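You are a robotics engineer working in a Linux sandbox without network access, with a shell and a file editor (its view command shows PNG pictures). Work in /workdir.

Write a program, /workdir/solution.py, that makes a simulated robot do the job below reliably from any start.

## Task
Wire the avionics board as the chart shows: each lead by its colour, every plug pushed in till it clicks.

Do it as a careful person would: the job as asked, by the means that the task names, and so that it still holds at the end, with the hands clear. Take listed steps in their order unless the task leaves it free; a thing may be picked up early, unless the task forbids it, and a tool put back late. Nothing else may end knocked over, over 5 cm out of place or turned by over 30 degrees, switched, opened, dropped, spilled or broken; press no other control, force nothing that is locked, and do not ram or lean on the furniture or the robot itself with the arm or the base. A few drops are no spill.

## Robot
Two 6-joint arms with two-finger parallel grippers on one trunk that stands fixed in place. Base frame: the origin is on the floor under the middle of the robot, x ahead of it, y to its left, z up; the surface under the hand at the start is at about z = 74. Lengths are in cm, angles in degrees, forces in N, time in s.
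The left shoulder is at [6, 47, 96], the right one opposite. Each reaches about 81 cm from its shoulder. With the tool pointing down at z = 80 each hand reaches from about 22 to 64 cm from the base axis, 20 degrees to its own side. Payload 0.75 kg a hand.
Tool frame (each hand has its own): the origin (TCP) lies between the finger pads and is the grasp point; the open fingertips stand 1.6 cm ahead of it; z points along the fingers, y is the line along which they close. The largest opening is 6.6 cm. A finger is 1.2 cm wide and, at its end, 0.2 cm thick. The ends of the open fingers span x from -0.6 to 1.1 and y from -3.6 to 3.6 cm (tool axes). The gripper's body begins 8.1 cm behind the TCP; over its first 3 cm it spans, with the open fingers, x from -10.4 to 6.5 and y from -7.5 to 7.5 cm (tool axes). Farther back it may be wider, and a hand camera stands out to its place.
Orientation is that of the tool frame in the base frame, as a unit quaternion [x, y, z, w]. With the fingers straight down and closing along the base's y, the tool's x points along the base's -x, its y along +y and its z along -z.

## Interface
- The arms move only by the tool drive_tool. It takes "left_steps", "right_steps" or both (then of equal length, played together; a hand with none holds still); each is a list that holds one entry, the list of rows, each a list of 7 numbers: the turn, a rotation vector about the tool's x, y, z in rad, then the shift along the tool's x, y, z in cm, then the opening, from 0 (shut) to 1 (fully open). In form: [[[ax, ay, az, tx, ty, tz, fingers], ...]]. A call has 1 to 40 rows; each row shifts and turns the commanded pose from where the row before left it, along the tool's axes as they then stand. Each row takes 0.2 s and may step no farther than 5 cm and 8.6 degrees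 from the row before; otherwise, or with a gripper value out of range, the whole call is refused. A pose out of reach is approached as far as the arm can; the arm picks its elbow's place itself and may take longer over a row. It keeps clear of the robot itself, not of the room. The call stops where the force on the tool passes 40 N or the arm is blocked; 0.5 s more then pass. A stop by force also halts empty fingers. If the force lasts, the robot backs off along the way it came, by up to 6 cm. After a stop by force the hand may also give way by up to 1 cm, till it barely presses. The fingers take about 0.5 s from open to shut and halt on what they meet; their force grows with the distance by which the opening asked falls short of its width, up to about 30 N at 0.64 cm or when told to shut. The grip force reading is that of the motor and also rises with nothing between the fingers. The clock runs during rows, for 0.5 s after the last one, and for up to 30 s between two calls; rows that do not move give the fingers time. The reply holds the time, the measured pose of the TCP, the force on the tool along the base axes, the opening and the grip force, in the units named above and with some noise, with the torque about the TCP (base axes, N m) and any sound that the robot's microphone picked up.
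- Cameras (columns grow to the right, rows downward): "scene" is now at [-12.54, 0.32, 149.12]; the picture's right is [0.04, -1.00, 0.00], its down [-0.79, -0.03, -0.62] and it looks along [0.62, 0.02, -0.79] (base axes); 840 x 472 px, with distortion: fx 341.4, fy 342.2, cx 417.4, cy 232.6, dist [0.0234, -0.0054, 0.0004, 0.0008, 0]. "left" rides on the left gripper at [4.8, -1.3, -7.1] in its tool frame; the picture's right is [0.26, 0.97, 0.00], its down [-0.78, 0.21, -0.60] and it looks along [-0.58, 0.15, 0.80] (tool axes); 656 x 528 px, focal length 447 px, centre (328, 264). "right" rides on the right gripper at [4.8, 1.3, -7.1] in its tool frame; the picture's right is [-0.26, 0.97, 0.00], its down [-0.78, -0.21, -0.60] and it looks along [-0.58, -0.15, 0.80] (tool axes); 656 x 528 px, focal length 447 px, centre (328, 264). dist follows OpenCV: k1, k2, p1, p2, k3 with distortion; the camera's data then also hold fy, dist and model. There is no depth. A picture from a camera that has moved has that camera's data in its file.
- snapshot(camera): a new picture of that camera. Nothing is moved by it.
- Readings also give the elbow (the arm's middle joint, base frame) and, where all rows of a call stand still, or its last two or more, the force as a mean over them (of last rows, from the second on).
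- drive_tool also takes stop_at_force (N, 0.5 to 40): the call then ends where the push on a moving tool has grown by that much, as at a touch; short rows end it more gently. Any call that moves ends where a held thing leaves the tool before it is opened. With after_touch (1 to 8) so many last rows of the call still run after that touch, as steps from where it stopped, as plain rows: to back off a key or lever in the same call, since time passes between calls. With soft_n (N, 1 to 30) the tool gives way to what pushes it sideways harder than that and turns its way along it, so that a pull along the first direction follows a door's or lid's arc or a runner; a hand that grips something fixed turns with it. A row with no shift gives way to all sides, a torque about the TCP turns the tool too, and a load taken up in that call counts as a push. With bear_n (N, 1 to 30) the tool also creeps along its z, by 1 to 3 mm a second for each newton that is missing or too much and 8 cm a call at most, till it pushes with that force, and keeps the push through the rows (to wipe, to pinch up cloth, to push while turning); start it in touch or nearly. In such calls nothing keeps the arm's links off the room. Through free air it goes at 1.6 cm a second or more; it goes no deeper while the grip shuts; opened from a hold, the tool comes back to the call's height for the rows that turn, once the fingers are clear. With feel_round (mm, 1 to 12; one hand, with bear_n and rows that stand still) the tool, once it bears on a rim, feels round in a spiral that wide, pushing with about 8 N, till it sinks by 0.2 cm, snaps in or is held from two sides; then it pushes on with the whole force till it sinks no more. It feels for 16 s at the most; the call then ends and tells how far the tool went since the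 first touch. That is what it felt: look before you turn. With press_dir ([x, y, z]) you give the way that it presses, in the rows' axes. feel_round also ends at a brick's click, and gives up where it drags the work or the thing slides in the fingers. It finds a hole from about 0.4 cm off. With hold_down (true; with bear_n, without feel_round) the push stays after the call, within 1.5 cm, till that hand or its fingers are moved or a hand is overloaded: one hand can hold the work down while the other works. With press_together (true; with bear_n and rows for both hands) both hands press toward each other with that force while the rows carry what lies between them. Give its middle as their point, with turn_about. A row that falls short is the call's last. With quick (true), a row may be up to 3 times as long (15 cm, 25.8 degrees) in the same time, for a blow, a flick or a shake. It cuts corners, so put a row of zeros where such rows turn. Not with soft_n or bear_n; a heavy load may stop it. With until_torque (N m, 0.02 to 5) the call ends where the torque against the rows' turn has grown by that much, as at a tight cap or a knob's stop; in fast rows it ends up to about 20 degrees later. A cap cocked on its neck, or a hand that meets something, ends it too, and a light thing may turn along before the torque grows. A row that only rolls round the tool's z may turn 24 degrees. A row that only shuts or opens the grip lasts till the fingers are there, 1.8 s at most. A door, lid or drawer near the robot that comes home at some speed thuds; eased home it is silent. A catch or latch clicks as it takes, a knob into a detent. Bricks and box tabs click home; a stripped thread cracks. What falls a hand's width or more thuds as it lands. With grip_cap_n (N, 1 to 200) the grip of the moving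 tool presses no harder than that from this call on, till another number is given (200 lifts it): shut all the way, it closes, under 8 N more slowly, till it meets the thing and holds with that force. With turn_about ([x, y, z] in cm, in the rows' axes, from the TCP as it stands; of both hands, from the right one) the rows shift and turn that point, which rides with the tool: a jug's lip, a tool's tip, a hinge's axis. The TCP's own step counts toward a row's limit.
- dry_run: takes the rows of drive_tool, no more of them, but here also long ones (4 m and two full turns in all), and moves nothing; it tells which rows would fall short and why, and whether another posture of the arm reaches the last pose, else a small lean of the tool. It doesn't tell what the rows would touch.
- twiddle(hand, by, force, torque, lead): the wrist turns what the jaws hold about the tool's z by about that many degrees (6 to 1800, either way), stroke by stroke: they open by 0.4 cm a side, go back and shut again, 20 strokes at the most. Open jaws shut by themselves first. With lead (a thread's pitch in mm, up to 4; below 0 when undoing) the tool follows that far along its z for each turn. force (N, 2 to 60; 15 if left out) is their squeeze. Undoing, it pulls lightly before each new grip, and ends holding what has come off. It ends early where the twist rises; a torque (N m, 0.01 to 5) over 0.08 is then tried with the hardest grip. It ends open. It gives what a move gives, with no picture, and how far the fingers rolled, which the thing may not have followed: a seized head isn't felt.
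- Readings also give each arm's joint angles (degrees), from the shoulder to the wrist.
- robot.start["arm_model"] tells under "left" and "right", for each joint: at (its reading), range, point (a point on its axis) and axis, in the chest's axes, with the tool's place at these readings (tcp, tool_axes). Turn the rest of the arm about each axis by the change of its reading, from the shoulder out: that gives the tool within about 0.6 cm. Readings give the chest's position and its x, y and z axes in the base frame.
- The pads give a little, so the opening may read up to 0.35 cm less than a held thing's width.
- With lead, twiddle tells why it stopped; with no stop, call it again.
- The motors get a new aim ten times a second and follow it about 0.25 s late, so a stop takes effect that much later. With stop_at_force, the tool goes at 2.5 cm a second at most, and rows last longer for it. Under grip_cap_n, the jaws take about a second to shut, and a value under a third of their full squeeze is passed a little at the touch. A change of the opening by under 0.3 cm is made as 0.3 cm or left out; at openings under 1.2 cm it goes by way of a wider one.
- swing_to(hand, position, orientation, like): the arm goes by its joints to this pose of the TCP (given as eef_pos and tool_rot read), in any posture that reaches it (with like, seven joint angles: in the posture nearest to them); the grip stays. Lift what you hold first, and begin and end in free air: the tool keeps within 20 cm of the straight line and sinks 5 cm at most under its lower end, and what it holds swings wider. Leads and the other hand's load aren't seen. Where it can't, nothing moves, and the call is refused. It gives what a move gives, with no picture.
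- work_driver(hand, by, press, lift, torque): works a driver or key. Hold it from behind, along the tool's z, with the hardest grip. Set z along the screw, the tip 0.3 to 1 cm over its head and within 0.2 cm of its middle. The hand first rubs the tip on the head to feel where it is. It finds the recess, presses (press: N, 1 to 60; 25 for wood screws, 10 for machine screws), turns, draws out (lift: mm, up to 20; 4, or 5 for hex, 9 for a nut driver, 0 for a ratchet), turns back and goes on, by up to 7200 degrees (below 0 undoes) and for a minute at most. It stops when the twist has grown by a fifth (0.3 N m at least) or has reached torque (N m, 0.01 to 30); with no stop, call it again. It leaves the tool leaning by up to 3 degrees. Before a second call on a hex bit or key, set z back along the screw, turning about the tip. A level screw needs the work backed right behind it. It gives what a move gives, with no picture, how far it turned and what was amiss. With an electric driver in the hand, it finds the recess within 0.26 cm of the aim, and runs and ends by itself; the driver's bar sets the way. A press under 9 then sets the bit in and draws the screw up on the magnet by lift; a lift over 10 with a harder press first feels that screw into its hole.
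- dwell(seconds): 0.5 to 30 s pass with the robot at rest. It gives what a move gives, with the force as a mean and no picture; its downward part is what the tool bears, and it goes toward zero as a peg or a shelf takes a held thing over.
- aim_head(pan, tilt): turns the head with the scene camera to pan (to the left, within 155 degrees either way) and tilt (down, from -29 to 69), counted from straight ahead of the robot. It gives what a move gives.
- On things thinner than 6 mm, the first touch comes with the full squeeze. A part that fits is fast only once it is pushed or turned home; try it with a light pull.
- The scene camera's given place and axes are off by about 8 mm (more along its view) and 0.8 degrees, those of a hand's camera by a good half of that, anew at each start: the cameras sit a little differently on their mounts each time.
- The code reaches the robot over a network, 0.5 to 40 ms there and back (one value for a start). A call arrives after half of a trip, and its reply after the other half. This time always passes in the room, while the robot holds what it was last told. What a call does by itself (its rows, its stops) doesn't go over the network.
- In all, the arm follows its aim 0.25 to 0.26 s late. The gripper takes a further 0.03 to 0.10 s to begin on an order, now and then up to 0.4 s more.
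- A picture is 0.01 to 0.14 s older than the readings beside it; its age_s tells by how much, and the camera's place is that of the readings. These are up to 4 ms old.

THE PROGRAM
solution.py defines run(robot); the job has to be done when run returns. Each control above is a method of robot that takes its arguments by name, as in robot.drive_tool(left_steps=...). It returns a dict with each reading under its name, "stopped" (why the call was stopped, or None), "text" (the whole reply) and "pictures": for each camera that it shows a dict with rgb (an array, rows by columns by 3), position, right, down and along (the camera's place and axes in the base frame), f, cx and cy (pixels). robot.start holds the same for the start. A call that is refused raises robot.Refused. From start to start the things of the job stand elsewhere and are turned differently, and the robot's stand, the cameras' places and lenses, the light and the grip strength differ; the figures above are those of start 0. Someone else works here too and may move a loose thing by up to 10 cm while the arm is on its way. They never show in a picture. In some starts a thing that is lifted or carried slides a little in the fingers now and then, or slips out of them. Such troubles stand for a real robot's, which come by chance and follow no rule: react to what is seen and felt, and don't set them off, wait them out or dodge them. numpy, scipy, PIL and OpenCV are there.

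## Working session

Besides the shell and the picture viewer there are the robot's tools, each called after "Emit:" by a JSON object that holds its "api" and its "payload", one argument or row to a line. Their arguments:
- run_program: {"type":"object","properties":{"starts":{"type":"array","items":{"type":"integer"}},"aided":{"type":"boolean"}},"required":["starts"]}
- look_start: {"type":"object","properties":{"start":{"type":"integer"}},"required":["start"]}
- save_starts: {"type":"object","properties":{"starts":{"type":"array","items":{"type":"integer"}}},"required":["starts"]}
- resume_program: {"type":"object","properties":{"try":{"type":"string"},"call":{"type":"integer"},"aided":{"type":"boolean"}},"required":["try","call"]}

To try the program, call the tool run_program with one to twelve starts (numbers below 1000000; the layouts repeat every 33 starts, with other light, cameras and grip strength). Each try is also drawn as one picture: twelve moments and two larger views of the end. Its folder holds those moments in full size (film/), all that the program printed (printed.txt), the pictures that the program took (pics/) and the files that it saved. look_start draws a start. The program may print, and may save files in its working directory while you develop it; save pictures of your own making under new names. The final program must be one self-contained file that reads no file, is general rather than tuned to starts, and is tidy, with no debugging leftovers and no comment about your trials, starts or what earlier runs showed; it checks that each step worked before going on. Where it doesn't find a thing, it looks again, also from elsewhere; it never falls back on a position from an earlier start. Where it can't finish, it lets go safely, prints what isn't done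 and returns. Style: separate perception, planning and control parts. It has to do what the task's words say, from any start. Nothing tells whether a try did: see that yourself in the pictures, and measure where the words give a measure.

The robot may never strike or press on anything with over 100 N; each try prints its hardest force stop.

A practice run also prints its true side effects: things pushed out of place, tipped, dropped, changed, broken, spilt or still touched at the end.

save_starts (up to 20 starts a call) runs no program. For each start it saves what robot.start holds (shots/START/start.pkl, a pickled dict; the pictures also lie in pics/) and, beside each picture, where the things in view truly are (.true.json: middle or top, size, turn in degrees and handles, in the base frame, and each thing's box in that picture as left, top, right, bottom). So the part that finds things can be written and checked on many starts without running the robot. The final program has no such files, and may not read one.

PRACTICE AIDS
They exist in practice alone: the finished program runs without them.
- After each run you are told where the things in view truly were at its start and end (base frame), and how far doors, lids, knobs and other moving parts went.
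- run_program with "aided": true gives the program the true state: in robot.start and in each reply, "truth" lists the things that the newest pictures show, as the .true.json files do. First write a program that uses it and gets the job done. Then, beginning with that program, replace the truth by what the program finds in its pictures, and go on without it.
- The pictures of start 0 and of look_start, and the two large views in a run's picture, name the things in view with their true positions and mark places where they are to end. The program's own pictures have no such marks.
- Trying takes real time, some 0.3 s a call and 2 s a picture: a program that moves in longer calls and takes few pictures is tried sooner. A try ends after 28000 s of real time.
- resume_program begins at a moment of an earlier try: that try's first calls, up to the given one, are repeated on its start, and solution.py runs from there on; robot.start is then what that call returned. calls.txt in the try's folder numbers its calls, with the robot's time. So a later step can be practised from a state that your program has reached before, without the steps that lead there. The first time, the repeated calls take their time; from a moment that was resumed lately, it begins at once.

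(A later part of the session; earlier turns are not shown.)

```bash
cd /workdir; cat src/e_board.py src/f_planning.py
```

```text
# =============================================================================
# Perception: the board, the fingers, and the arms' calibration
# =============================================================================

def top_view(picture, z, corner, size, step):
    """The picture laid onto a level plane; rows run along x and columns along y from the corner."""
    x, y = np.meshgrid(*(c + step * np.arange(s / step) for c, s in zip(corner, size)), indexing="ij")
    return sample(picture.rgb, picture.project(np.stack([x, y, np.full_like(x, z)], -1)))


def locate_board(picture, table_z):
    """The board's x, y and turn in a picture from afar, or None."""
    corner, step = np.array([10.0, -60.0]), 0.25
    view = top_view(picture, table_z + SOCKET_HEIGHT, corner, (70, 110), step).mean(2)
    half = np.array(PLATE_HALF) + 1
    x, y = np.meshgrid(*(np.arange(-h, h + 0.01, step) for h in half), indexing="ij")
    best = (0.5, None)
    for turn in np.radians(np.arange(-16, 16.1, 2)):
        along, across = x * np.cos(turn) + y * np.sin(turn), y * np.cos(turn) - x * np.sin(turn)
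        tops = sum((abs(along - middle[0]) < size[0]) & (abs(across - middle[1]) < size[1]) for middle, size, _ in MODULES)
        match = cv2.matchTemplate(view, tops.astype(np.float32), cv2.TM_CCOEFF_NORMED)
        if match.max() > best[0]:
            best = (match.max(), np.r_[corner + half + step * np.array(np.unravel_index(match.argmax(), match.shape)), turn])
    return best[1]


def locate_table(picture, table_z):
    """The y of the mat's right edge, where the wall stands."""
    red, green, blue = np.moveaxis(top_view(picture, table_z, (35, -90), (30, 60), 0.5), 2, 0)
    mat = np.flatnonzero(np.mean((green > 1.18 * red) & (green > blue), 0) > 0.2)
    return -90 + 0.5 * mat[0] if len(mat) else -60.0


def dark_spots(picture):
    """Pixels of the middles of dark, compact spots on light ground."""
    grey = picture.rgb.mean(2)
    ground = cv2.morphologyEx(grey, cv2.MORPH_CLOSE, cv2.getStructuringElement(cv2.MORPH_RECT, (33, 33)))
    count, labels, stats, middles = cv2.connectedComponentsWithStats(((grey < 0.62 * ground) & (ground > 85)).astype(np.uint8))
    spots = []
    for i in range(1, count):
        x, y, width, height, area = stats[i]
        if 9 < area < 2000 and picture.shows(np.array([[x, y], [x + width - 1, y + height - 1]]), 0).all():
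            inside = np.argwhere(labels[y:y + height, x:x + width] == i)
            narrow, wide = np.linalg.eigvalsh(np.cov(inside.T) + np.eye(2) / 12)
            if area > 0.9 * 4 * np.pi * np.sqrt(narrow * wide) and narrow > max(0.9, 0.03 * wide):
                spots.append(middles[i])
    return np.reshape(spots, (-1, 2))


def match_pattern(expected, spots, radius, tolerance):
    """Index pairs of expected pixels and spots that agree under one shift, small turn and small change of scale."""
    pattern, spots = expected @ [1, 1j], spots @ [1, 1j]
    changes = [scale * np.exp(1j * turn) for scale in (1, 0.94, 1.06) for turn in (0, -0.04, 0.04, -0.08, 0.08)]
    best, best_distances = 0, np.full((len(pattern), 1), np.inf)
    for i, j in np.argwhere(abs(pattern[:, None] - spots) < radius):
        for change in changes if radius > 4 * tolerance else [1]:
            distances = abs(((pattern - pattern[i]) * change + spots[j])[:, None] - spots)
            score = np.exp(-(distances.min(1) / tolerance) ** 2).sum() - 0.5 * abs(pattern[i] - spots[j]) / radius
            if score > best:
                best, best_distances = score, distances
    paired = np.flatnonzero(best_distances.min(1) < 1.3 * tolerance)
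    return paired, best_distances.argmin(1)[paired]


def colour_gains(picture, board):
    """Gains for red, green and blue that give the modules' tops their own colours; None if too few show."""
    ratios = []
    for middle, size, colour in MODULES:
        pixels = picture.project(carry(board, [(middle[0] + size[0] * x, middle[1] + size[1] * y, 0)
                                               for x in np.linspace(-0.7, 0.7, 5) for y in np.linspace(-0.7, 0.7, 5)]))
        seen = lookup(picture.rgb, pixels[picture.shows(pixels)])
        if len(seen) > 12 and np.median(seen, 0).max() < 250:
            ratio = colour / np.median(seen, 0)
            ratios.append(ratio / ratio.mean())
    return np.median(ratios, 0) if len(ratios) > 2 else None


def hide_fingers(picture, mount, gap):
    """Marks the pixels that a hand's own fingers cover."""
    for part in finger_parts(gap) + finger_parts(gap, 1):
        corners = np.clip(picture.pixels(carry(inverse(mount), part)), -2e4, 2e4)
        cv2.fillConvexPoly(picture.hidden, cv2.convexHull(corners.astype(np.int32)), 1)
    picture.hidden = cv2.dilate(picture.hidden, np.ones((7, 7), np.uint8))


def fit_fingers(picture, mount, gap):
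    """The camera's pose on the tool and its covariance, from the fingertips' outline; None if they aren't clear."""
    def belongs(inner, outer, _):
        return ramp(inner.max(-1), 115, 80) * ramp(outer.mean(-1) - inner.mean(-1), 5, 25)

    def near_tip(points):
        return carry(mount, points)[:, 2] > -1.3

    parts, best = [carry(inverse(mount), part) for part in finger_parts(gap)], (0.7, None)
    starts = product((0, -0.45, 0.45, -0.9, 0.9), (0, -0.45, 0.45, -0.9, 0.9), (0, -0.7, 0.7, -1.4, 1.4))
    for start in sorted(starts, key=lambda shift: np.linalg.norm(np.divide(shift, (1, 1, 1.6)))):
        T, covariance, support = fit_outline(picture, parts, np.eye(4), spread((0.4, 0.4, 0.7), 0.5), belongs,
                                             (30, 20, 12, 7, 4), pose(None, start), near_tip)
        if support.min() > best[0]:
            best = (support.min(), (mount @ inverse(T), covariance))
        if best[0] > 0.85:
            break
    return best[1]


class Calibration:
    """Kalman estimate of the board's pose and of how each hand truly lies beside its motors' readings.

    For each arm it holds the joints' offsets, their give under the arm's weight, a twist of the camera's
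    mount, and a twist of the tool that holds only near the posture of the last look.
    """
    BOARD = slice(0, 4)
    BOARD_DOUBT = np.diag([2.5, 2.5, 0.3, np.radians(3)]) ** 2
    LOCAL_DOUBT = spread(0.12, 0.25)
    LOCAL_RANGE = np.radians(25)
    LEVERS = np.array([50, 45, 25, 8, 8, 3.0])

    def __init__(self, chains, mounts):
        self.chains, self.mounts = chains, dict(mounts)
        self.last_look = {side: np.zeros(6) for side in SIDES}
        self.state, self.covariance = np.zeros(52), np.zeros((52, 52))
        for side in SIDES:
            offsets, give, mount, local = self.blocks(side)
            self.covariance[offsets, offsets] = np.diag(np.radians([1, 1, 1.2, 2.5, 2.5, 2.5]) ** 2)
            self.covariance[give, give] = np.diag(np.radians([0, 0.6, 0.6, 0.6, 0.6, 0.3]) ** 2)
            self.covariance[mount, mount], self.covariance[local, local] = spread(0.4, 0.5), self.LOCAL_DOUBT

    @staticmethod
    def blocks(side):
        first = 4 + 24 * SIDES.index(side)
        return [slice(first + 6 * k, first + 6 * k + 6) for k in range(4)]

    def restart(self, block, value, covariance):
        self.state[block], self.covariance[block], self.covariance[:, block] = value, 0, 0
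        self.covariance[block, block] = covariance

    def place_board(self, x, y, z, turn):
        self.restart(self.BOARD, (x, y, z, turn), self.BOARD_DOUBT)

    def place_camera(self, side, mount, covariance):
        self.mounts[side] = mount
        self.restart(self.blocks(side)[2], 0, covariance + spread(0.03, 0.05))

    def board(self, state=None):
        x, y, z, turn = (self.state if state is None else state)[self.BOARD]
        return pose(rotation(UP * turn), (x, y, z))

    def socket(self, name):
        return carry(self.board(), [*SOCKETS[name], 0])

    def mount(self, side, state=None):
        return nudged(self.mounts[side], (self.state if state is None else state)[self.blocks(side)[2]])

    def nearness(self, side, q):
        return np.exp(-np.sum(((q - self.last_look[side]) / self.LOCAL_RANGE) ** 2))

    def tool(self, side, q, state=None):
        """The tool's true pose at these readings."""
        offsets, give, _, local = ((self.state if state is None else state)[block] for block in self.blocks(side))
        T, points, axes = self.chains[side].links(q)
        load = np.cross(axes, carry(T, [-1.5, 0, -12]) - points)[:, 2] / self.LEVERS
        return nudged(self.chains[side].forward(q + offsets + give * load), local * self.nearness(side, q))

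    def camera(self, side, q, state=None):
        return self.tool(side, q, state) @ self.mount(side, state)

    def readings_for(self, side, goal, q):
        """The readings near q that put the tool truly at the goal."""
        chain = self.chains[side]
        for _ in range(3):
            q = chain.solve(goal @ inverse(self.tool(side, q)) @ chain.forward(q), q)
        return q

    def observe(self, side, q, picture, names, least):
        """Corrects the estimate by the named sockets in a picture, if enough of them show. Gives their number."""
        local, keep = self.blocks(side)[3], np.ones(len(self.state))
        keep[local] = self.nearness(side, q)
        self.state, self.covariance = self.state * keep, self.covariance * np.outer(keep, keep)
        self.covariance[local, local] += (1 - keep[local][0] ** 2) * self.LOCAL_DOUBT
        self.last_look[side] = q
        holes, spots = np.array([[*SOCKETS[name], 0] for name in names]).reshape(-1, 3), dark_spots(picture)

        def predict(state):
            seen = carry(inverse(self.camera(side, q, state)) @ self.board(state), holes)
            return picture.pixels(seen), seen[:, 2]

        def linearise(state):
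            pixels, depths = predict(state)
            slopes = np.zeros((*pixels.shape, len(state)))
            for k in np.r_[self.BOARD, self.blocks(side)[0].start:local.stop]:
                slopes[..., k] = (predict(state + 1e-4 * (np.arange(len(state)) == k))[0] - pixels) / 1e-4
            return pixels, slopes, depths

        state, covariance, paired = self.state, self.covariance, []
        for _ in range(3):
            pixels, slopes, depths = linearise(state)
            near = np.flatnonzero((depths > 4) & (abs(pixels - picture.centre) < picture.size / 2 + 60).all(1))
            if len(near) < least or len(spots) < least:
                return 0
            doubt = np.sqrt(np.median(np.einsum("pdk,kl,pdl->p", slopes[near], covariance, slopes[near])))
            tolerance = np.clip(0.3 * doubt + 3, 4, 12)
            paired, partners = match_pattern(pixels[near], spots, 3 * doubt + 5, tolerance)
            if len(paired) < least:
                return 0
            H = slopes[near[paired]].reshape(-1, len(state))
            misses = (spots[partners] - pixels[near[paired]]).ravel() + H @ (state - self.state)
            gain = self.covariance @ H.T @ np.linalg.inv(H @ self.covariance @ H.T + 1.2 ** 2 * np.eye(len(H)))
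            state, covariance = self.state + gain @ misses, self.covariance - gain @ H @ self.covariance
        self.state, self.covariance = state, (covariance + covariance.T) / 2
        picture.pose = self.camera(side, q)
        return len(paired)

# =============================================================================
# Planning: where the hands may be, and how they get there
# =============================================================================

PINCH = np.array([0.2, 0, 0.9])
PLUG_GRIP = np.array([0, 0, -1.5])
CORD_GRIP = CORD_END - [0, 0, 2.5]
SLANT, CORD_SLANT = 50, 75
TIP_BALLS = 12


def grip_pose(point, slant, across=False):
    """A plug's pose in the tool's frame, pinched at a point, with its pin slanting from the fingers towards the camera."""
    axes = rotation([0, np.radians(slant), 0]) @ rotation([0, 0, np.pi / 2 * across])
    return pose(axes, PINCH) @ pose(None, -point)


def upright(place, azimuth):
    """Pose of a plug that points down, with its width across the azimuth."""
    return pose(tool_axes(azimuth, 0), place)


def hanging_from(cord_end, direction, length):
    """Where the middle of a plug comes to rest on a length of cord that leaves its hold in a direction."""
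    bend = angle_between(direction, -UP) / 180
    aside = unit(direction * [1, 1, 0]) * 2.5 * (1 - np.cos(np.pi * bend))
    return cord_end + aside - UP * (length - 4.8 * bend ** 2 + MIDDLE[2] - CORD_END[2])


@dataclass
class Stance:
    """A hand's true pose with the arm's joint angles, the balls that it fills, and how awkward it is."""
    side: str
    tool: np.ndarray
    q: np.ndarray
    balls: np.ndarray
    cost: float


def first(option):
    return option[0]


def cheapest(options, key=first):
    """The option of the least cost, or None if none is possible."""
    best = min(options, key=key, default=None)
    return None if best is None or key(best) == np.inf else best


def best_stance(stances):
    return cheapest(stances, lambda stance: stance.cost)


def gap_between(balls, others):
    if not len(others):
        return np.inf
    apart = np.linalg.norm(balls[:, None, :3] - others[None, :, :3], axis=2)
    return (apart - balls[:, 3:] - others[:, 3]).min()


def crowding(gap, least, plenty):
    """Cost of a clearance: none from plenty on, and endless under the least."""
    return np.inf if gap < least else 10 * max(0.0, (plenty - gap) / (plenty - least)) ** 2


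class Planner:
    """Knows what stands in the room, and rates poses and ways of the hands.

    Up to whim is added to each cost at random, so that a step that has failed is next tried in another way.
    """
    STAND = ((-20, 0, 70), (40, 70, 15))

    def __init__(self, calibration, wall_y):
        self.calibration, self.chains, self.wall_y = calibration, calibration.chains, wall_y
        self.seated = {}
        self.whim, self.dice = 0.0, np.random.default_rng(0)
        depth = SOCKET_HEIGHT / 2
        modules = [((*middle, -depth), (*size, depth)) for middle, size, _ in MODULES]
        others = [((0, 0, -SOCKET_HEIGHT), (*PLATE_HALF, SOCKET_HEIGHT - PLATE_DEPTH)),
                  ((10.3, 0, 0), (1.2, PLATE_HALF[1], 4.2)), ((29, 0, 0), (10, 24, 30)), ((0, 0, -SOCKET_HEIGHT - 50), (200, 200, 50))]
        self.boxes = np.array(modules + others)

    @property
    def table_z(self):
        return self.calibration.board()[2, 3] - SOCKET_HEIGHT

    def free_sockets(self):
        return [name for name in SOCKETS if name not in self.seated]

    def plug_balls(self, seated):
        """The plugs in these sockets with the first bit of their cords."""
        return np.array([(*self.calibration.socket(name) + height * UP, radius) for name, plug in seated.items()
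                         for height, radius in ((0.9, plug.width / 2), (2.0, plug.width / 2), (3.1, 0.35), (4.0, 0.1))]).reshape(-1, 4)

    def room_gap(self, balls):
        """Least clearance between the balls and what is fixed in the room."""
        def to_boxes(points, boxes):
            beyond = np.abs(points[:, None] - boxes[:, 0]) - boxes[:, 1]
            return (np.linalg.norm(np.maximum(beyond, 0), axis=2) + np.minimum(beyond.max(2), 0)).min(1)

        on_board = to_boxes(carry(inverse(self.calibration.board()), balls[:, :3]), self.boxes)
        nearest = np.minimum.reduce([on_board, to_boxes(balls[:, :3], np.array([self.STAND])), balls[:, 1] - self.wall_y - 1.5])
        return (nearest - balls[:, 3]).min()

    def balls(self, side, tool, q, gap):
        local = gripper_balls(side, gap)
        points = self.chains[side].links(q)[1]
        forearm = [(*points[4] + share * (points[2] - points[4]), 3.5) for share in (0.17, 0.34, 0.5, 0.75, 1)]
        return np.vstack([np.column_stack([carry(tool, local[:, :3]), local[:, 3]]), forearm])

    @staticmethod
    def strain(q):
        """Cost of a posture that nears a joint's stop, the straight elbow or the straight wrist."""
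        _, shoulder, elbow, twist, bend, roll = np.degrees(q)
        return (crowding(shoulder, -28, -10) + crowding(elbow, 30, 52) + crowding(-elbow, -165, -145)
                + crowding(-abs(twist), -160, -110) + crowding(bend, 12, 28) + crowding(-bend, -120, -108)
                + crowding(-abs(roll), -167, -145))

    def stance(self, side, tool, gap, others=(), seated=None):
        """Rates a hand's pose among the room, the seated plugs and other stances; the fingertips may touch the room."""
        q = self.chains[side].posture(tool)
        cost = np.inf if q is None else self.strain(q)
        if cost == np.inf:
            return Stance(side, tool, q, np.zeros((0, 4)), cost)
        balls = self.balls(side, tool, q, gap)
        cost += crowding(self.room_gap(balls[TIP_BALLS:]), 0.1, 1.5)
        cost += crowding(gap_between(balls, self.plug_balls(self.seated if seated is None else seated)), -0.4, 1.2)
        cost += max((crowding(gap_between(balls, other.balls), 1.5, 5) for other in others), default=0)
        return Stance(side, tool, q, balls, cost + self.whim * self.dice.random())

    def route(self, starts, goals, gaps, tether, detours):
        """Legs that take the hands from their readings to the goals' with room to spare, or None.

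        A leg is a goal for each hand that moves and the height of its arch. tether(tools) tells by how much
        the lead in hand would be overstretched. The detours are readings to go by if no direct way is free.
        """
        plugs = self.plug_balls(self.seated)

        def room(postures):
            tools = {side: self.calibration.tool(side, postures[side]) for side in SIDES}
            balls = {side: self.balls(side, tools[side], postures[side], gaps[side]) for side in SIDES}
            fixed = min(min(self.room_gap(balls[side]), gap_between(balls[side], plugs)) for side in goals)
            return np.array([fixed, gap_between(*balls.values()), -tether(tools)])

        def shortfall(postures, legs, bearable):
            postures, worst = dict(postures), 0.0
            for ends, lift in legs:
                shares = np.linspace(0, 1, 16)[1:]
                paths = {side: self.chains[side].between(postures[side], ends[side], shares, lift) for side in ends}
                for k in range(len(shares)):
                    postures.update({side: path[k] for side, path in paths.items()})
                    worst = max(worst, (wanted - room(postures)).max())
                    if worst >= bearable:
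                        return worst
            return worst

        def direct(postures, ends, bearable):
            orders = [[ends]] + [[{side: ends[side]} for side in order] for order in permutations(ends) if len(ends) > 1]
            best = (bearable, None)
            for lift, order in product((0, 4, 8, 14), orders):
                legs = [(part, lift) for part in order]
                best = min(best, (shortfall(postures, legs, best[0]), legs), key=first)
                if best[0] <= 0:
                    break
            return best

        wanted = np.minimum.reduce([[2.5, 3.0, 0.0], room(starts), room({**starts, **goals})]) - 0.3
        best = direct(starts, goals, 1.2)
        for via in detours:
            if best[0] < 0.5:
                break
            there = direct(starts, via, best[0])
            onward = direct({**starts, **via}, goals, best[0]) if there[1] else there
            if onward[1]:
                best = (max(there[0], onward[0]), there[1] + onward[1])
        return best[1]
```

```bash
cd /workdir; cat src/g_control.py src/i_job.py
```

```text
# =============================================================================
# Control: the arms and the cameras
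# =============================================================================

class Setback(Exception):
    """A step didn't work out; the job takes stock and tries again."""


class Arm:
    """One arm's readings, and the lag by which friction and load keep each joint behind its command."""
    LAG_BACK = np.radians([-0.14, -1.1, -0.33, -0.25, -0.27, -0.13])
    LAG_FORTH = np.radians([0.21, 0.45, 0.33, 0.22, 0.26, 0.26])
    GIVE = np.radians(1 / np.array([6.0, 4.6, 5.5, 1.25, 2.9, 0.25]))

    def __init__(self, side, start):
        self.side = side
        self.chain = Chain(start["arm_model"][side], pose(np.transpose(start["chest axes"]), start["chest position"]))
        self.q = self.commanded = None
        self.driven, self.pressing = np.zeros(6), False
        self.read(start)
        self.opening = 0.0 if self.gap < 2 else min(1.0, self.gap / FULL_GAP)

    def read(self, reply):
        """Takes new readings. In free air they also correct what is believed of the command, which isn't read."""
        self.reported = pose(Rotation.from_quat(reply[self.side + "_tool_rot"]).as_matrix(), reply[self.side + "_eef_pos"])
        before, self.q = self.q, self.chain.solve(self.reported, np.radians(reply[self.side + "_joint angles"])[self.chain.moving])
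        self.gap = reply[self.side + "_finger_gap"]
        self.wrench = np.r_[reply[self.side + "_ft_force"], reply[self.side + "_ft_torque"]]
        if self.commanded is None:
            self.commanded, self.pressing = self.q, False
        elif not self.pressing:
            lag, moved = self.commanded - self.q, np.degrees(abs(self.q - before))
            usual = np.where(self.driven > 0, self.LAG_FORTH, self.LAG_BACK)
            lag += abs(self.driven) * np.interp(moved, (1, 5), (0.6, 1)) * (usual - lag)
            self.commanded = self.q + np.clip(lag, self.LAG_BACK - np.radians(0.4), self.LAG_FORTH + np.radians(0.4))
        self.driven = np.zeros(6)

    def rows_through(self, commands):
        last, rows = self.chain.forward(self.commanded), []
        for command in commands:
            twist = twist_between(last, self.chain.forward(command))
            twist *= min(1.0, 4.9 / max(1e-6, np.linalg.norm(twist[:3])), 0.148 / max(1e-6, np.linalg.norm(twist[3:])))
            rows.append([*map(float, twist[3:]), *map(float, twist[:3]), self.opening])
            last = nudged(last, twist)
        self.commanded = self.chain.solve(last, commands[-1])
        return rows

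    def free_rows(self, path):
        """Rows that take the joints through a path in free air, each joint led by its lag."""
        reached, lag, commands = self.q, self.commanded - self.q, []
        for q in path:
            moves = abs(q - reached) > np.radians(0.08)
            self.driven = np.where(moves, np.sign(q - reached), self.driven)
            lag = np.where(moves, np.where(q > reached, self.LAG_FORTH, self.LAG_BACK), lag)
            reached = np.where(moves, q, reached)
            commands.append(reached + lag)
        return self.rows_through(commands)

    def pressing_rows(self, q, point, force, direction, count):
        """Rows that make a point of the tool press with a force, and with no other, as it moves on in a direction from q."""
        T, J = self.chain.jacobian(q)
        load = self.GIVE * (J.T @ np.r_[force, np.cross(T[:3, :3] @ point, force)]) / 100
        turns = np.linalg.solve(J, np.r_[unit(direction), 0, 0, 0])
        friction = np.interp(np.degrees(turns), (-0.2, 0.2), (0, 1))
        command = q + load + self.LAG_BACK + friction * (self.LAG_FORTH - self.LAG_BACK)
        self.pressing = True
        return self.rows_through(np.linspace(self.commanded, command, count + 1)[1:])

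    def relaxing_rows(self, count):
        """Rows that take the push off where the tool now is."""
        return self.rows_through(np.linspace(self.commanded, self.q + (self.LAG_BACK + self.LAG_FORTH) / 2, count + 1)[1:])


class Hands:
    """Moves both hands in true coordinates and takes pictures."""

    def __init__(self, robot):
        self.robot = robot
        self.arms = {side: Arm(side, robot.start) for side in SIDES}
        self.given_mounts = {side: inverse(arm.reported) @ Picture(robot.start["pictures"][side]).pose for side, arm in self.arms.items()}
        self.calibration = Calibration({side: arm.chain for side, arm in self.arms.items()}, self.given_mounts)
        self.gains = {side: np.ones(3) for side in SIDES}
        self.clicks = 0

    def snapshot(self, camera):
        return self.robot.snapshot(camera=camera)["pictures"][camera]

    def look(self, side):
        """A hand camera's picture. Its given place also tells how far the arm has crept since the last readings."""
        picture, arm = Picture(self.snapshot(side), self.gains[side]), self.arms[side]
        arm.q = arm.chain.solve(picture.pose @ inverse(self.given_mounts[side]), arm.q)
        picture.pose = self.calibration.camera(side, arm.q)
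        hide_fingers(picture, self.calibration.mount(side), arm.gap)
        return picture

    def tool(self, side):
        return self.calibration.tool(side, self.arms[side].q)

    def absorb(self, reply):
        for arm in self.arms.values():
            arm.read(reply)
        self.clicks += "snap" in str(reply.get("heard"))
        return reply

    def drive(self, rows):
        """Plays each hand's rows. A stop makes the measured pose the commanded one."""
        try:
            reply = self.robot.drive_tool(**{side + "_steps": [steps] for side, steps in rows.items()})
        except self.robot.Refused as refusal:
            for side in rows:
                self.arms[side].commanded = self.arms[side].q
            raise Setback(f"a move was refused: {refusal}")
        if reply["stopped"]:
            for side in rows:
                self.arms[side].commanded = None
        return self.absorb(reply)

    def wait(self, seconds):
        self.absorb(self.robot.dwell(seconds=seconds))

    def set_gap(self, side, gap):
        self.arms[side].opening = float(np.clip(gap / FULL_GAP, 0, 1))
        self.drive({side: [[0.0] * 6 + [self.arms[side].opening]]})

    def readings_for(self, side, tool):
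        chain = self.arms[side].chain
        q = chain.posture(tool)
        return self.calibration.readings_for(side, tool, self.arms[side].q if q is None else q)

    def sweep(self, ends, lift=0.0, speed=20.0, smooth=False):
        """Takes the hands to these readings in one go, at a speed in cm a second."""
        count = 1
        for side, end in ends.items():
            arm = self.arms[side]
            path = [arm.q] + arm.chain.between(arm.q, end, np.linspace(0, 1, 9)[1:], lift)
            tools = [arm.chain.forward(q) for q in path]
            twists = np.array([twist_between(a, b) for a, b in zip(tools, tools[1:])])
            pace = max(np.linalg.norm(twists[:, :3], axis=1).max() / (0.2 * speed),
                       np.degrees(np.linalg.norm(twists[:, 3:], axis=1).max()) / 7.5,
                       np.degrees(abs(np.diff(path, axis=0)).max()) / 12)
            count = max(count, int(np.ceil(8 * pace * (1.5 if smooth else 1))))
        shares = np.linspace(0, 1, count + 1)[1:]
        if smooth:
            shares = shares ** 2 * (3 - 2 * shares)
        paths = {side: self.arms[side].chain.between(self.arms[side].q, end, shares, lift) for side, end in ends.items()}
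        for done in range(0, count, 40):
            reply = self.drive({side: self.arms[side].free_rows(path[done:done + 40]) for side, path in paths.items()})
            if reply["stopped"]:
                raise Setback("a move was stopped: " + reply["stopped"])

    def move(self, side, tool, **options):
        self.sweep({side: self.readings_for(side, tool)}, **options)

    def settle(self, side, tool, point, tolerance=0.15, tries=4):
        """Corrects until a point that rides with the tool is where the pose puts it."""
        for _ in range(tries):
            if np.linalg.norm(carry(self.tool(side), point) - carry(tool, point)) < tolerance:
                break
            self.move(side, tool)

    def press(self, side, tool, point, newtons, slide=(0, 0, 0)):
        """Pushes a point of the tool straight down (or pulls it up), with the tool at a true pose that it may have to slide to."""
        arm, force = self.arms[side], -newtons * UP
        reply = self.drive({side: arm.pressing_rows(self.readings_for(side, tool), point, force, 0.15 * unit(force) + slide, 3)})
        if reply["stopped"]:
            raise Setback("a push was stopped: " + reply["stopped"])

    def relax(self, side):
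        arm = self.arms[side]
        if arm.pressing:
            self.drive({side: arm.relaxing_rows(3)})
            arm.pressing = False

# =============================================================================
# The job
# =============================================================================

@dataclass
class Plan:
    """Which hand plugs into which socket first, and how each hand has to hold the lead for that."""
    cost: float
    side: str
    socket: str
    holds: dict


class Job(Skills):
    """Decides each next step from what is in the hands and in the sockets."""
    NEW_GRIP_COST, TAKE_OVER_COST, SWAP_COST = 25, 12, 2
    MOST_STEPS, MOST_SETBACKS = 40, 10
    # Places to look for a lead, nearest first: x, and the distance aside from the board's middle.
    LOOKOUTS = (((39, 27), (39, 40)), ((27, 22), (27, 42), (54, 27), (54, 44)), ((28, 6), (42, 8), (40, 54)))

    def __init__(self, robot):
        super().__init__(robot)
        self.surveys, self.failed_grasps, self.stalls = {}, [], 0

    def open_sockets(self):
        return [name for name in self.lead.sockets if name not in self.planner.seated]

    # ---- choosing

    def new_holds(self, by_cord=False):
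        point, slant = (CORD_GRIP, CORD_SLANT) if by_cord else (PLUG_GRIP, SLANT)
        return [Hold(grip_pose(point, slant, across), by_cord) for across in ([False] if self.lead.plug.round else [False, True])]

    def possible_holds(self, side, new):
        """Costed holds: the new ones that the hand could take, and the one of their kind that it has."""
        present = self.holds.get(side)
        kept = [(0, present)] if present and present.by_cord == new[0].by_cord else []
        return kept + [(self.NEW_GRIP_COST * bool(present), hold) for hold in new]

    def taking_over(self, helping, side, socket, seated):
        """The cheapest hold for a socket that a hand can take from a helper, whom it has to meet face to face."""
        holds = [(self.TAKE_OVER_COST, new) for new in self.new_holds() if new.across == helping.across]
        return self.easiest_seating(side, socket, holds, seated)

    def easiest_seating(self, side, socket, holds, seated):
        """The cheapest of the costed holds for a socket: cost, hold and stance."""
        options = ((cost + stance.cost, hold, stance) for cost, hold in holds for stance in self.seatings(side, socket, hold.grip, seated))
        return cheapest(options) or (np.inf, None, None)

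    def plan(self):
        options = []
        lower = min(SIDES, key=lambda side: self.hands.tool(side)[2, 3] if side in self.holds else 0)
        for (socket, second), side in product(permutations(self.lead.sockets), SIDES):
            other, then = OTHER[side], {**self.planner.seated, socket: self.lead.plug}
            cost, hold, stance = self.easiest_seating(side, socket, self.possible_holds(side, self.new_holds()), self.planner.seated)
            if stance is None:
                continue
            cost += self.SWAP_COST * (side != lower)
            shared = self.easiest_seating(other, second, self.possible_holds(other, self.new_holds()), then)[:2]
            alone = [(extra + self.taking_over(cord, side, second, then)[0], cord)
                     for extra, cord in self.possible_holds(other, self.new_holds(by_cord=True)) if shared[0] > self.TAKE_OVER_COST]
            options += [(cost + more, stance, socket, {side: hold, other: helping}) for more, helping in (shared, *alone)]
        best = Plan(np.inf, None, None, None)
        for cost, stance, socket, holds in sorted(options, key=first):
            if cost < best.cost:
                cost += min(waiting for waiting, _ in self.waiting_places(OTHER[stance.side], holds, stance))
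                if cost < best.cost:
                    best = Plan(cost, stance.side, socket, holds)
        if best.cost == np.inf:
            raise Setback("the hands can't get at the sockets")
        return best

    def lying_options(self, picture):
        for sighting in lying_plugs(picture, self.lead, self.calibration.board()):
            failures = sum(np.linalg.norm(place - sighting.middle) < 2 for place in self.failed_grasps)
            doubt = 15 * (1 - sighting.mark) + 8 * clutter(picture, self.lead, sighting) + 8 * failures
            for side in SIDES:
                yield doubt + min(grasp[0] for grasp in self.table_grasps(side, sighting)), side, sighting

    def fetch(self):
        """Finds the lead and takes the plug that is easiest to get at."""
        options = []
        for places in self.LOOKOUTS:
            for lookout in product(SIDES, places):
                if lookout not in self.surveys:
                    self.surveys[lookout] = self.survey(lookout[0], *lookout[1])
                if self.surveys[lookout] is not None:
                    options += self.lying_options(self.surveys[lookout])
            best = cheapest(options)
            if best:
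                break
        if best is None:
            raise Setback("the lead is not to be seen")
        self.failed_grasps.append(best[2].middle)
        self.take_from_table(best[1], best[2])

    # ---- doing

    def start_afresh(self):
        """Pulls out the end that is seated, to have the whole lead in hand again."""
        socket = next(name for name in self.lead.sockets if name in self.planner.seated)
        others = {name: plug for name, plug in self.planner.seated.items() if name != socket}
        best = cheapest(self.easiest_seating(side, socket, [(0, new) for new in self.new_holds()], others)
                        for side in SIDES if side not in self.holds)
        if best is None:
            return self.lay_down() if self.holds else self.give_up()
        self.unplug(socket, *best[1:])

    @staticmethod
    def give_up():
        raise Setback("the hands can't get at the sockets")

    def finish_second_end(self, socket):
        for side, hold in self.holds.items():
            if self.stalls < 3 and hold.by_cord:
                wanted = self.taking_over(hold, OTHER[side], socket, self.planner.seated)[1]
                if wanted:
                    return self.take_over(side, wanted)
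            elif self.stalls < 3 and self.easiest_seating(side, socket, [(0, hold)], self.planner.seated)[1]:
                return self.plug_in(side, socket)
        self.start_afresh()

    def next_step(self):
        self.check_holds()
        sockets = self.open_sockets()
        if len(sockets) == 1:
            return self.finish_second_end(sockets[0])
        if not self.holds:
            return self.fetch()
        plan = self.plan()
        if len(self.holds) == 1:
            holder = next(iter(self.holds))
            return self.lay_down() if self.stalls > 3 else self.pass_free_end(holder, plan.holds[OTHER[holder]])
        for side in reversed(list(self.holds)):
            if plan.holds[side] is not self.holds[side] or (self.stalls > 2 and side == plan.side):
                return self.release_end(side)
        self.plug_in(plan.side, plan.socket)

    def recover(self):
        """Takes the push off, and gets the empty hands out of the way."""
        self.surveys.clear()
        for side in SIDES:
            self.hands.relax(side)
        self.forget_lost_holds()
        for side in SIDES:
            tool = self.hands.tool(side)
            if side not in self.holds:
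                self.hands.set_gap(side, max(self.arms[side].gap, 2))
                if tool[2, 3] < self.rest_pose(side)[2, 3] - 3:
                    self.hands.move(side, self.drawn_back(tool), speed=10)
                self.rest(side)

    def wire(self, lead):
        """Plugs in both ends of a lead. Tells whether that worked."""
        self.lead, self.failed_grasps = lead, []
        self.stalls, setbacks, shaken = 0, 0, False
        for _ in range(self.MOST_STEPS):
            self.planner.whim = min(6, 2 * self.stalls)
            try:
                if shaken:
                    shaken = False
                    self.recover()
                if not self.open_sockets() or setbacks > self.MOST_SETBACKS:
                    break
                self.next_step()
                self.stalls = 0
            except Setback as setback:
                print(f"{lead.colour} lead: {setback}")
                self.stalls, setbacks, shaken = self.stalls + 1, setbacks + 1, True
        self.empty_hands()
        return not self.open_sockets()

    def empty_hands(self):
        self.planner.whim = 0
        try:
            self.lay_down()
        except Setback:
            for side in self.holds:
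                self.hands.set_gap(side, 3)
            self.holds.clear()


def run(robot):
    job = Job(robot)
    job.get_ready()
    for lead in CHART:
        if not job.wire(lead):
            print(f"Not done: the {lead.colour} lead.")
    job.rest(*SIDES)
```

```bash
cd /workdir; sed -n 1,290p src/h_skills.py
```

```text
# =============================================================================
# Skills: looking about, taking hold, pushing home
# =============================================================================

@dataclass
class Hold:
    """How a hand has its end of the lead.

    That is the plug's pose in the tool's frame, whether it has only the cord, and by how many degrees the far
    plug turned out to be twisted when it hung free.
    """
    grip: np.ndarray
    by_cord: bool = False
    twist: float = 0.0

    @property
    def across(self):
        return abs(self.grip[1, 0]) > 0.7

    def cord_end(self):
        return PINCH if self.by_cord else carry(self.grip, CORD_END)

    def free_length(self):
        return CORD_LENGTH - (CORD_END[2] - CORD_GRIP[2]) * self.by_cord

    def width(self, plug):
        return CORD_WIDTH if self.by_cord else plug.thickness if self.across else plug.width

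    def upright_tool(self, cord_end, azimuth):
        """The tool's pose that has the plug point down, with the cord leaving the hold at a place."""
        axes = upright((0, 0, 0), azimuth) @ inverse(pose(frame_along(self.grip[:3, 2], [0, 1, 0]), self.grip[:3, 3]))
        return shifted(axes, cord_end - carry(axes, self.cord_end()))


def facing(plug_pose, azimuth):
    """A round plug's pose, rolled to suit a hand that comes along the azimuth."""
    return pose(frame_along(plug_pose[:3, 2], heading(azimuth + 90)), plug_pose[:3, 3])


def flipped(plug_pose):
    return plug_pose @ pose(rotation(np.pi * UP))


class Skills:
    """The single steps of the job. Each checks its own outcome and raises Setback if it failed."""

    def __init__(self, robot):
        self.robot, self.hands = robot, Hands(robot)
        self.calibration, self.arms = self.hands.calibration, self.hands.arms
        self.planner, self.lead, self.holds = None, None, {}

    # ---- getting about

    def stance_now(self, side):
        tool, arm = self.hands.tool(side), self.arms[side]
        return Stance(side, tool, arm.q, self.planner.balls(side, tool, arm.q, arm.gap), 0.0)

    def anchors(self):
        return [self.calibration.socket(name) - CORD_END for name in self.lead.sockets if name in self.planner.seated]

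    def overstretch(self, tools):
        if not self.holds:
            return 0
        ends = [carry(tools[side], hold.cord_end()) for side, hold in self.holds.items()] + self.anchors()
        length = min(hold.free_length() for hold in self.holds.values())
        return max((np.linalg.norm(a - b) - (length - 2) for a, b in permutations(ends, 2)), default=0)

    def detours(self, sides):
        """Readings with the hands above the board, each to its own side."""
        board = self.calibration.board()[:3, 3]
        for height, back, azimuth in product((20, 13), (4, 10), (60, 30)):
            stances = [self.planner.stance(side, pose(tool_axes(-azimuth * OUTWARD[side], 40), board + [-back, 7.5 * OUTWARD[side], height]), 2)
                       for side in sides]
            if all(stance.cost < np.inf for stance in stances):
                yield {stance.side: stance.q for stance in stances}

    def travel(self, tools, **options):
        """Takes hands to true poses by a free way."""
        goals = {side: self.hands.readings_for(side, tool) for side, tool in tools.items()}
        goals = {side: q for side, q in goals.items() if abs(q - self.arms[side].q).max() > np.radians(1.5)}
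        if not goals:
            return
        legs = self.planner.route({side: arm.q for side, arm in self.arms.items()}, goals,
                                  {side: arm.gap for side, arm in self.arms.items()}, self.overstretch, self.detours(goals))
        if legs is None:
            raise Setback("no free way for the " + " and the ".join(goals) + " hand")
        for ends, lift in legs:
            self.hands.sweep(ends, lift, **options)
            self.check_holds()

    @staticmethod
    def rest_pose(side):
        return pose(tool_axes(-25 * OUTWARD[side], 0), (30, 36 * OUTWARD[side], 100))

    def rest(self, *sides):
        self.travel({side: self.rest_pose(side) for side in sides})

    def viewing(self, side, target, axes, distance, dip=0.0):
        """Tool pose from which the camera sees a target at a distance, dip degrees under the picture's middle."""
        spot = carry(self.calibration.mount(side), distance * np.array([0, -np.sin(np.radians(dip)), np.cos(np.radians(dip))]))
        return pose(axes, target - axes @ spot)

    # ---- the board

    def find_board(self):
        for pan, tilt in ((0, 50), (-10, 44), (8, 56)):
            self.hands.absorb(self.robot.aim_head(pan=pan, tilt=tilt))
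            picture = Picture(self.hands.snapshot("scene"))
            found = locate_board(picture, USUAL_TABLE_Z)
            if found is not None:
                self.calibration.place_board(found[0], found[1], USUAL_TABLE_Z + SOCKET_HEIGHT, found[2])
                return locate_table(picture, USUAL_TABLE_Z)
        raise Setback("the board is not to be seen")

    def measure_mount(self, side):
        for turn in (0, 25, -25, 50):
            if turn:
                self.travel({side: self.rest_pose(side) @ pose(rotation(UP * np.radians(turn)))})
            found = fit_fingers(Picture(self.hands.snapshot(side)), self.calibration.mounts[side], self.arms[side].gap)
            if found:
                return self.calibration.place_camera(side, *found)
        raise Setback(f"the {side} camera doesn't show its fingertips")

    def study_board(self, side):
        """Looks at the board from several sides, which calibrates the arm."""
        middle, views, gains = self.calibration.board()[:3, 3], 0, []
        radial = azimuth_of(middle - self.arms[side].chain.shoulder)
        for turn, tilt, distance, dip in ((0, -5, 30, 0), (50, -15, 24, 0), (40, 42, 22, 16), (-35, 42, 22, 16), (-30, 5, 22, 0)):
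            axes = tool_axes(radial + turn * OUTWARD[side], tilt)
            stance = best_stance(
                self.planner.stance(side, self.viewing(side, middle + [-back, aside * OUTWARD[side], 0], axes, distance, dip), FULL_GAP)
                for back in (0, 3) for aside in (2, 6, 10))
            if stance:
                self.travel({side: stance.tool})
                picture = self.hands.look(side)
                if self.calibration.observe(side, self.arms[side].q, picture, self.planner.free_sockets(), 5):
                    views += 1
                    gains.append(colour_gains(picture, self.calibration.board()))
        gains = [g for g in gains if g is not None]
        if views < 3 or not gains:
            raise Setback(f"the {side} camera doesn't show the sockets")
        self.hands.gains[side] = self.hands.gains[side] * np.median(gains, 0)

    def get_ready(self):
        for side in SIDES:
            self.arms[side].opening = 1.0
        self.hands.sweep({side: self.hands.readings_for(side, self.rest_pose(side)) for side in SIDES}, lift=3)
        self.planner = Planner(self.calibration, self.find_board())
        for side in SIDES:
            self.measure_mount(side)
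            self.study_board(side)
            self.rest(side)

    # ---- taking a lead from the table

    def survey(self, side, x, aside):
        """A picture from above of a place on the table, aside from the board's middle; None if the arm can't take one."""
        target = np.array([x, self.calibration.board()[1, 3] + OUTWARD[side] * aside, self.planner.table_z])
        stance = best_stance(
            self.planner.stance(side, self.viewing(side, target, tool_axes(turn * OUTWARD[side], tilt), 36), FULL_GAP)
            for turn in (10, -10, -30) for tilt in (-30, -20, -10, 0, 10))
        if stance is None:
            return None
        self.arms[side].opening = 1.0
        self.travel({side: stance.tool, OTHER[side]: self.rest_pose(OTHER[side])})
        return self.hands.look(side)

    def table_grasps(self, side, sighting):
        """Costed ways to take a lying plug: the grip and the tool's pose."""
        plug = self.lead.plug
        direction = unit(sighting.pose[:3, 2] * [1, 1, 0])
        lying = pose(frame_along(direction, np.cross(direction, UP)), sighting.middle) @ pose(None, -MIDDLE)
        for slant, extra in ((SLANT, 0), (70, 16), (90, 14), (110, 18)):
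            grip = grip_pose(PLUG_GRIP if slant == SLANT else MIDDLE, slant)
            tool = lying @ inverse(grip)
            lowest = carry(tool, np.vstack(finger_parts(0)))[:, 2].min()
            tool = shifted(tool, UP * max(0.0, sighting.middle[2] - plug.thickness / 2 + 0.03 - lowest))
            cost = extra + sum(self.planner.stance(side, shifted(tool, UP * up), plug.width + 1.3).cost for up in (0, 6)) / 2
            yield cost, inverse(tool) @ lying, tool

    def take_from_table(self, side, sighting):
        plug = self.lead.plug
        on_table = floor_depth(self.calibration.board(), sighting.middle) == SOCKET_HEIGHT
        doubt = spread((0.25, 1.2, 1.2), (8, 3, 3)) if on_table else spread((0.8, 1.2, 1.2), (8, 12, 8))
        for height in (6, 2):
            grasp = cheapest(self.table_grasps(side, sighting))
            if grasp is None:
                raise Setback("the plug lies out of reach")
            self.arms[side].opening = (plug.width + (2.5 if height > 3 else 1.3)) / FULL_GAP
            if height > 3:
                self.travel({side: shifted(grasp[2], UP * height), OTHER[side]: self.rest_pose(OTHER[side])})
            else:
                self.hands.move(side, shifted(grasp[2], UP * height))
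            sighting = find_plug(self.hands.look(side), self.lead, Sighting(sighting.pose, doubt))
            if sighting is None:
                raise Setback("the plug isn't where it was")
            doubt = spread((0.15, 0.3, 0.3), (4, 3, 3))
        _, grip, tool = cheapest(self.table_grasps(side, sighting)) or grasp
        self.hands.settle(side, shifted(tool, UP * 1.2), PINCH, 0.2, 2)
        self.hands.move(side, tool, speed=5)
        self.hands.settle(side, tool, PINCH, 0.2, 2)
        self.close_on(side, Hold(inverse(self.hands.tool(side)) @ tool @ grip))
        self.hands.move(side, shifted(self.hands.tool(side), UP * 6), speed=10)
        self.measure_hold(side, self.hands.look(side))

    # ---- what is in hand

    def has_hold(self, side, hold):
        width = hold.width(self.lead.plug)
        return width - (0.33 if hold.by_cord else 0.3) < self.arms[side].gap < width + (0.15 if hold.by_cord else 0.02)

    def forget_lost_holds(self):
        """Gives the hands whose fingers have closed on nothing since they took hold."""
        lost = [side for side, hold in self.holds.items()
                if self.arms[side].gap < hold.width(self.lead.plug) - (0.33 if hold.by_cord else 0.45)]
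        for side in lost:
            del self.holds[side]
        return lost

    def check_holds(self):
        for side in self.forget_lost_holds():
            raise Setback(f"the lead has slipped from the {side} hand")

    def close_on(self, side, hold):
        hold.grip[1, 3] = 0
        self.hands.set_gap(side, 0)
        if not self.has_hold(side, hold):
            gap = self.arms[side].gap
            self.hands.set_gap(side, self.lead.plug.width + 1.3)
            raise Setback(f"the {side} fingers closed to {gap:.2f} cm")
        self.holds[side] = hold

    def measure_hold(self, side, picture):
        """Updates where the plug sits in the fingers. Tells whether the picture showed it."""
        self.check_holds()
        hold, tool = self.holds[side], self.hands.tool(side)
        axis = unit(hold.grip[:3, 2] * [1, 0, 1])
        square = pose(frame_along(axis, [0, 1, 0]), hold.grip[:3, 3] * [1, 0, 1])
        if hold.across:
            square = square @ pose(rotation(UP * np.pi / 2))
        for shift, turn in ((0.25, 4), (0.5, 14)):
            doubt = (spread((0.04, shift, shift), (turn, 1.5, 1.5)) if hold.across
                     else spread((shift, 0.04, shift), (1.5, turn, 1.5)))
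            seen = find_plug(picture, self.lead, Sighting(tool @ square, doubt))
            if seen:
                hold.grip = inverse(tool) @ seen.pose
                return True
        return False

    @staticmethod
    def drawn_back(tool, share=1.0):
        return shifted(tool, share * (1.5 * UP - 3.5 * tool[:3, 2]))

    def let_go(self, side):
        """Opens a hand and draws it back."""
        hold = self.holds.pop(side)
        self.hands.set_gap(side, hold.width(self.lead.plug) + (2 if hold.by_cord else 0.8))
        self.hands.move(side, self.drawn_back(self.hands.tool(side)), speed=10)

    # ---- from hand to hand

    def free_end(self, tool, hold):
        """Where the far plug should hang from a hand that alone has the lead."""
        plug = tool @ hold.grip
        middle = hanging_from(carry(tool, hold.cord_end()), -plug[:3, 2], hold.free_length())
        return upright(middle + UP * MIDDLE[2], azimuth_of(plug[:3, 1]) - 90 + hold.twist)

    def hanging_grasps(self, side, plug_pose, grip, others, azimuths):
        """Stances in which a hand would have a hanging plug by this grip."""
        plugs = [facing(plug_pose, a) for a in azimuths] if self.lead.plug.round else [plug_pose, flipped(plug_pose)]
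        for plug in plugs:
            tool = plug @ inverse(grip)
            stance = self.planner.stance(side, tool, 4, others)
            if stance.cost < np.inf:
                stance.cost += self.planner.stance(side, self.stand_off(tool, 8), 4, others).cost / 2
            yield stance

    @staticmethod
    def stand_off(tool, distance):
        return shifted(tool, distance * (0.25 * UP - unit(tool[:3, 2] * [1, 1, 0])))

    def passing(self, holder, grip):
        """Tool poses for both hands, with the lead's free end over the board and the other hand on it by this grip."""
        hold, board, taker = self.holds[holder], self.calibration.board()[:3, 3], OTHER[holder]
        options = []
        for back, aside, azimuth in product((4, 9), (-5, 2, 9), range(-20, 101, 20)):
            axes = pose(tool_axes(-azimuth * OUTWARD[holder], 30))
            place = np.array([max(30, board[0] - back), board[1] + aside, board[2] + 15])
            stance = self.planner.stance(holder, shifted(axes, place - carry(self.free_end(axes, hold), MIDDLE)), 1.2)
```

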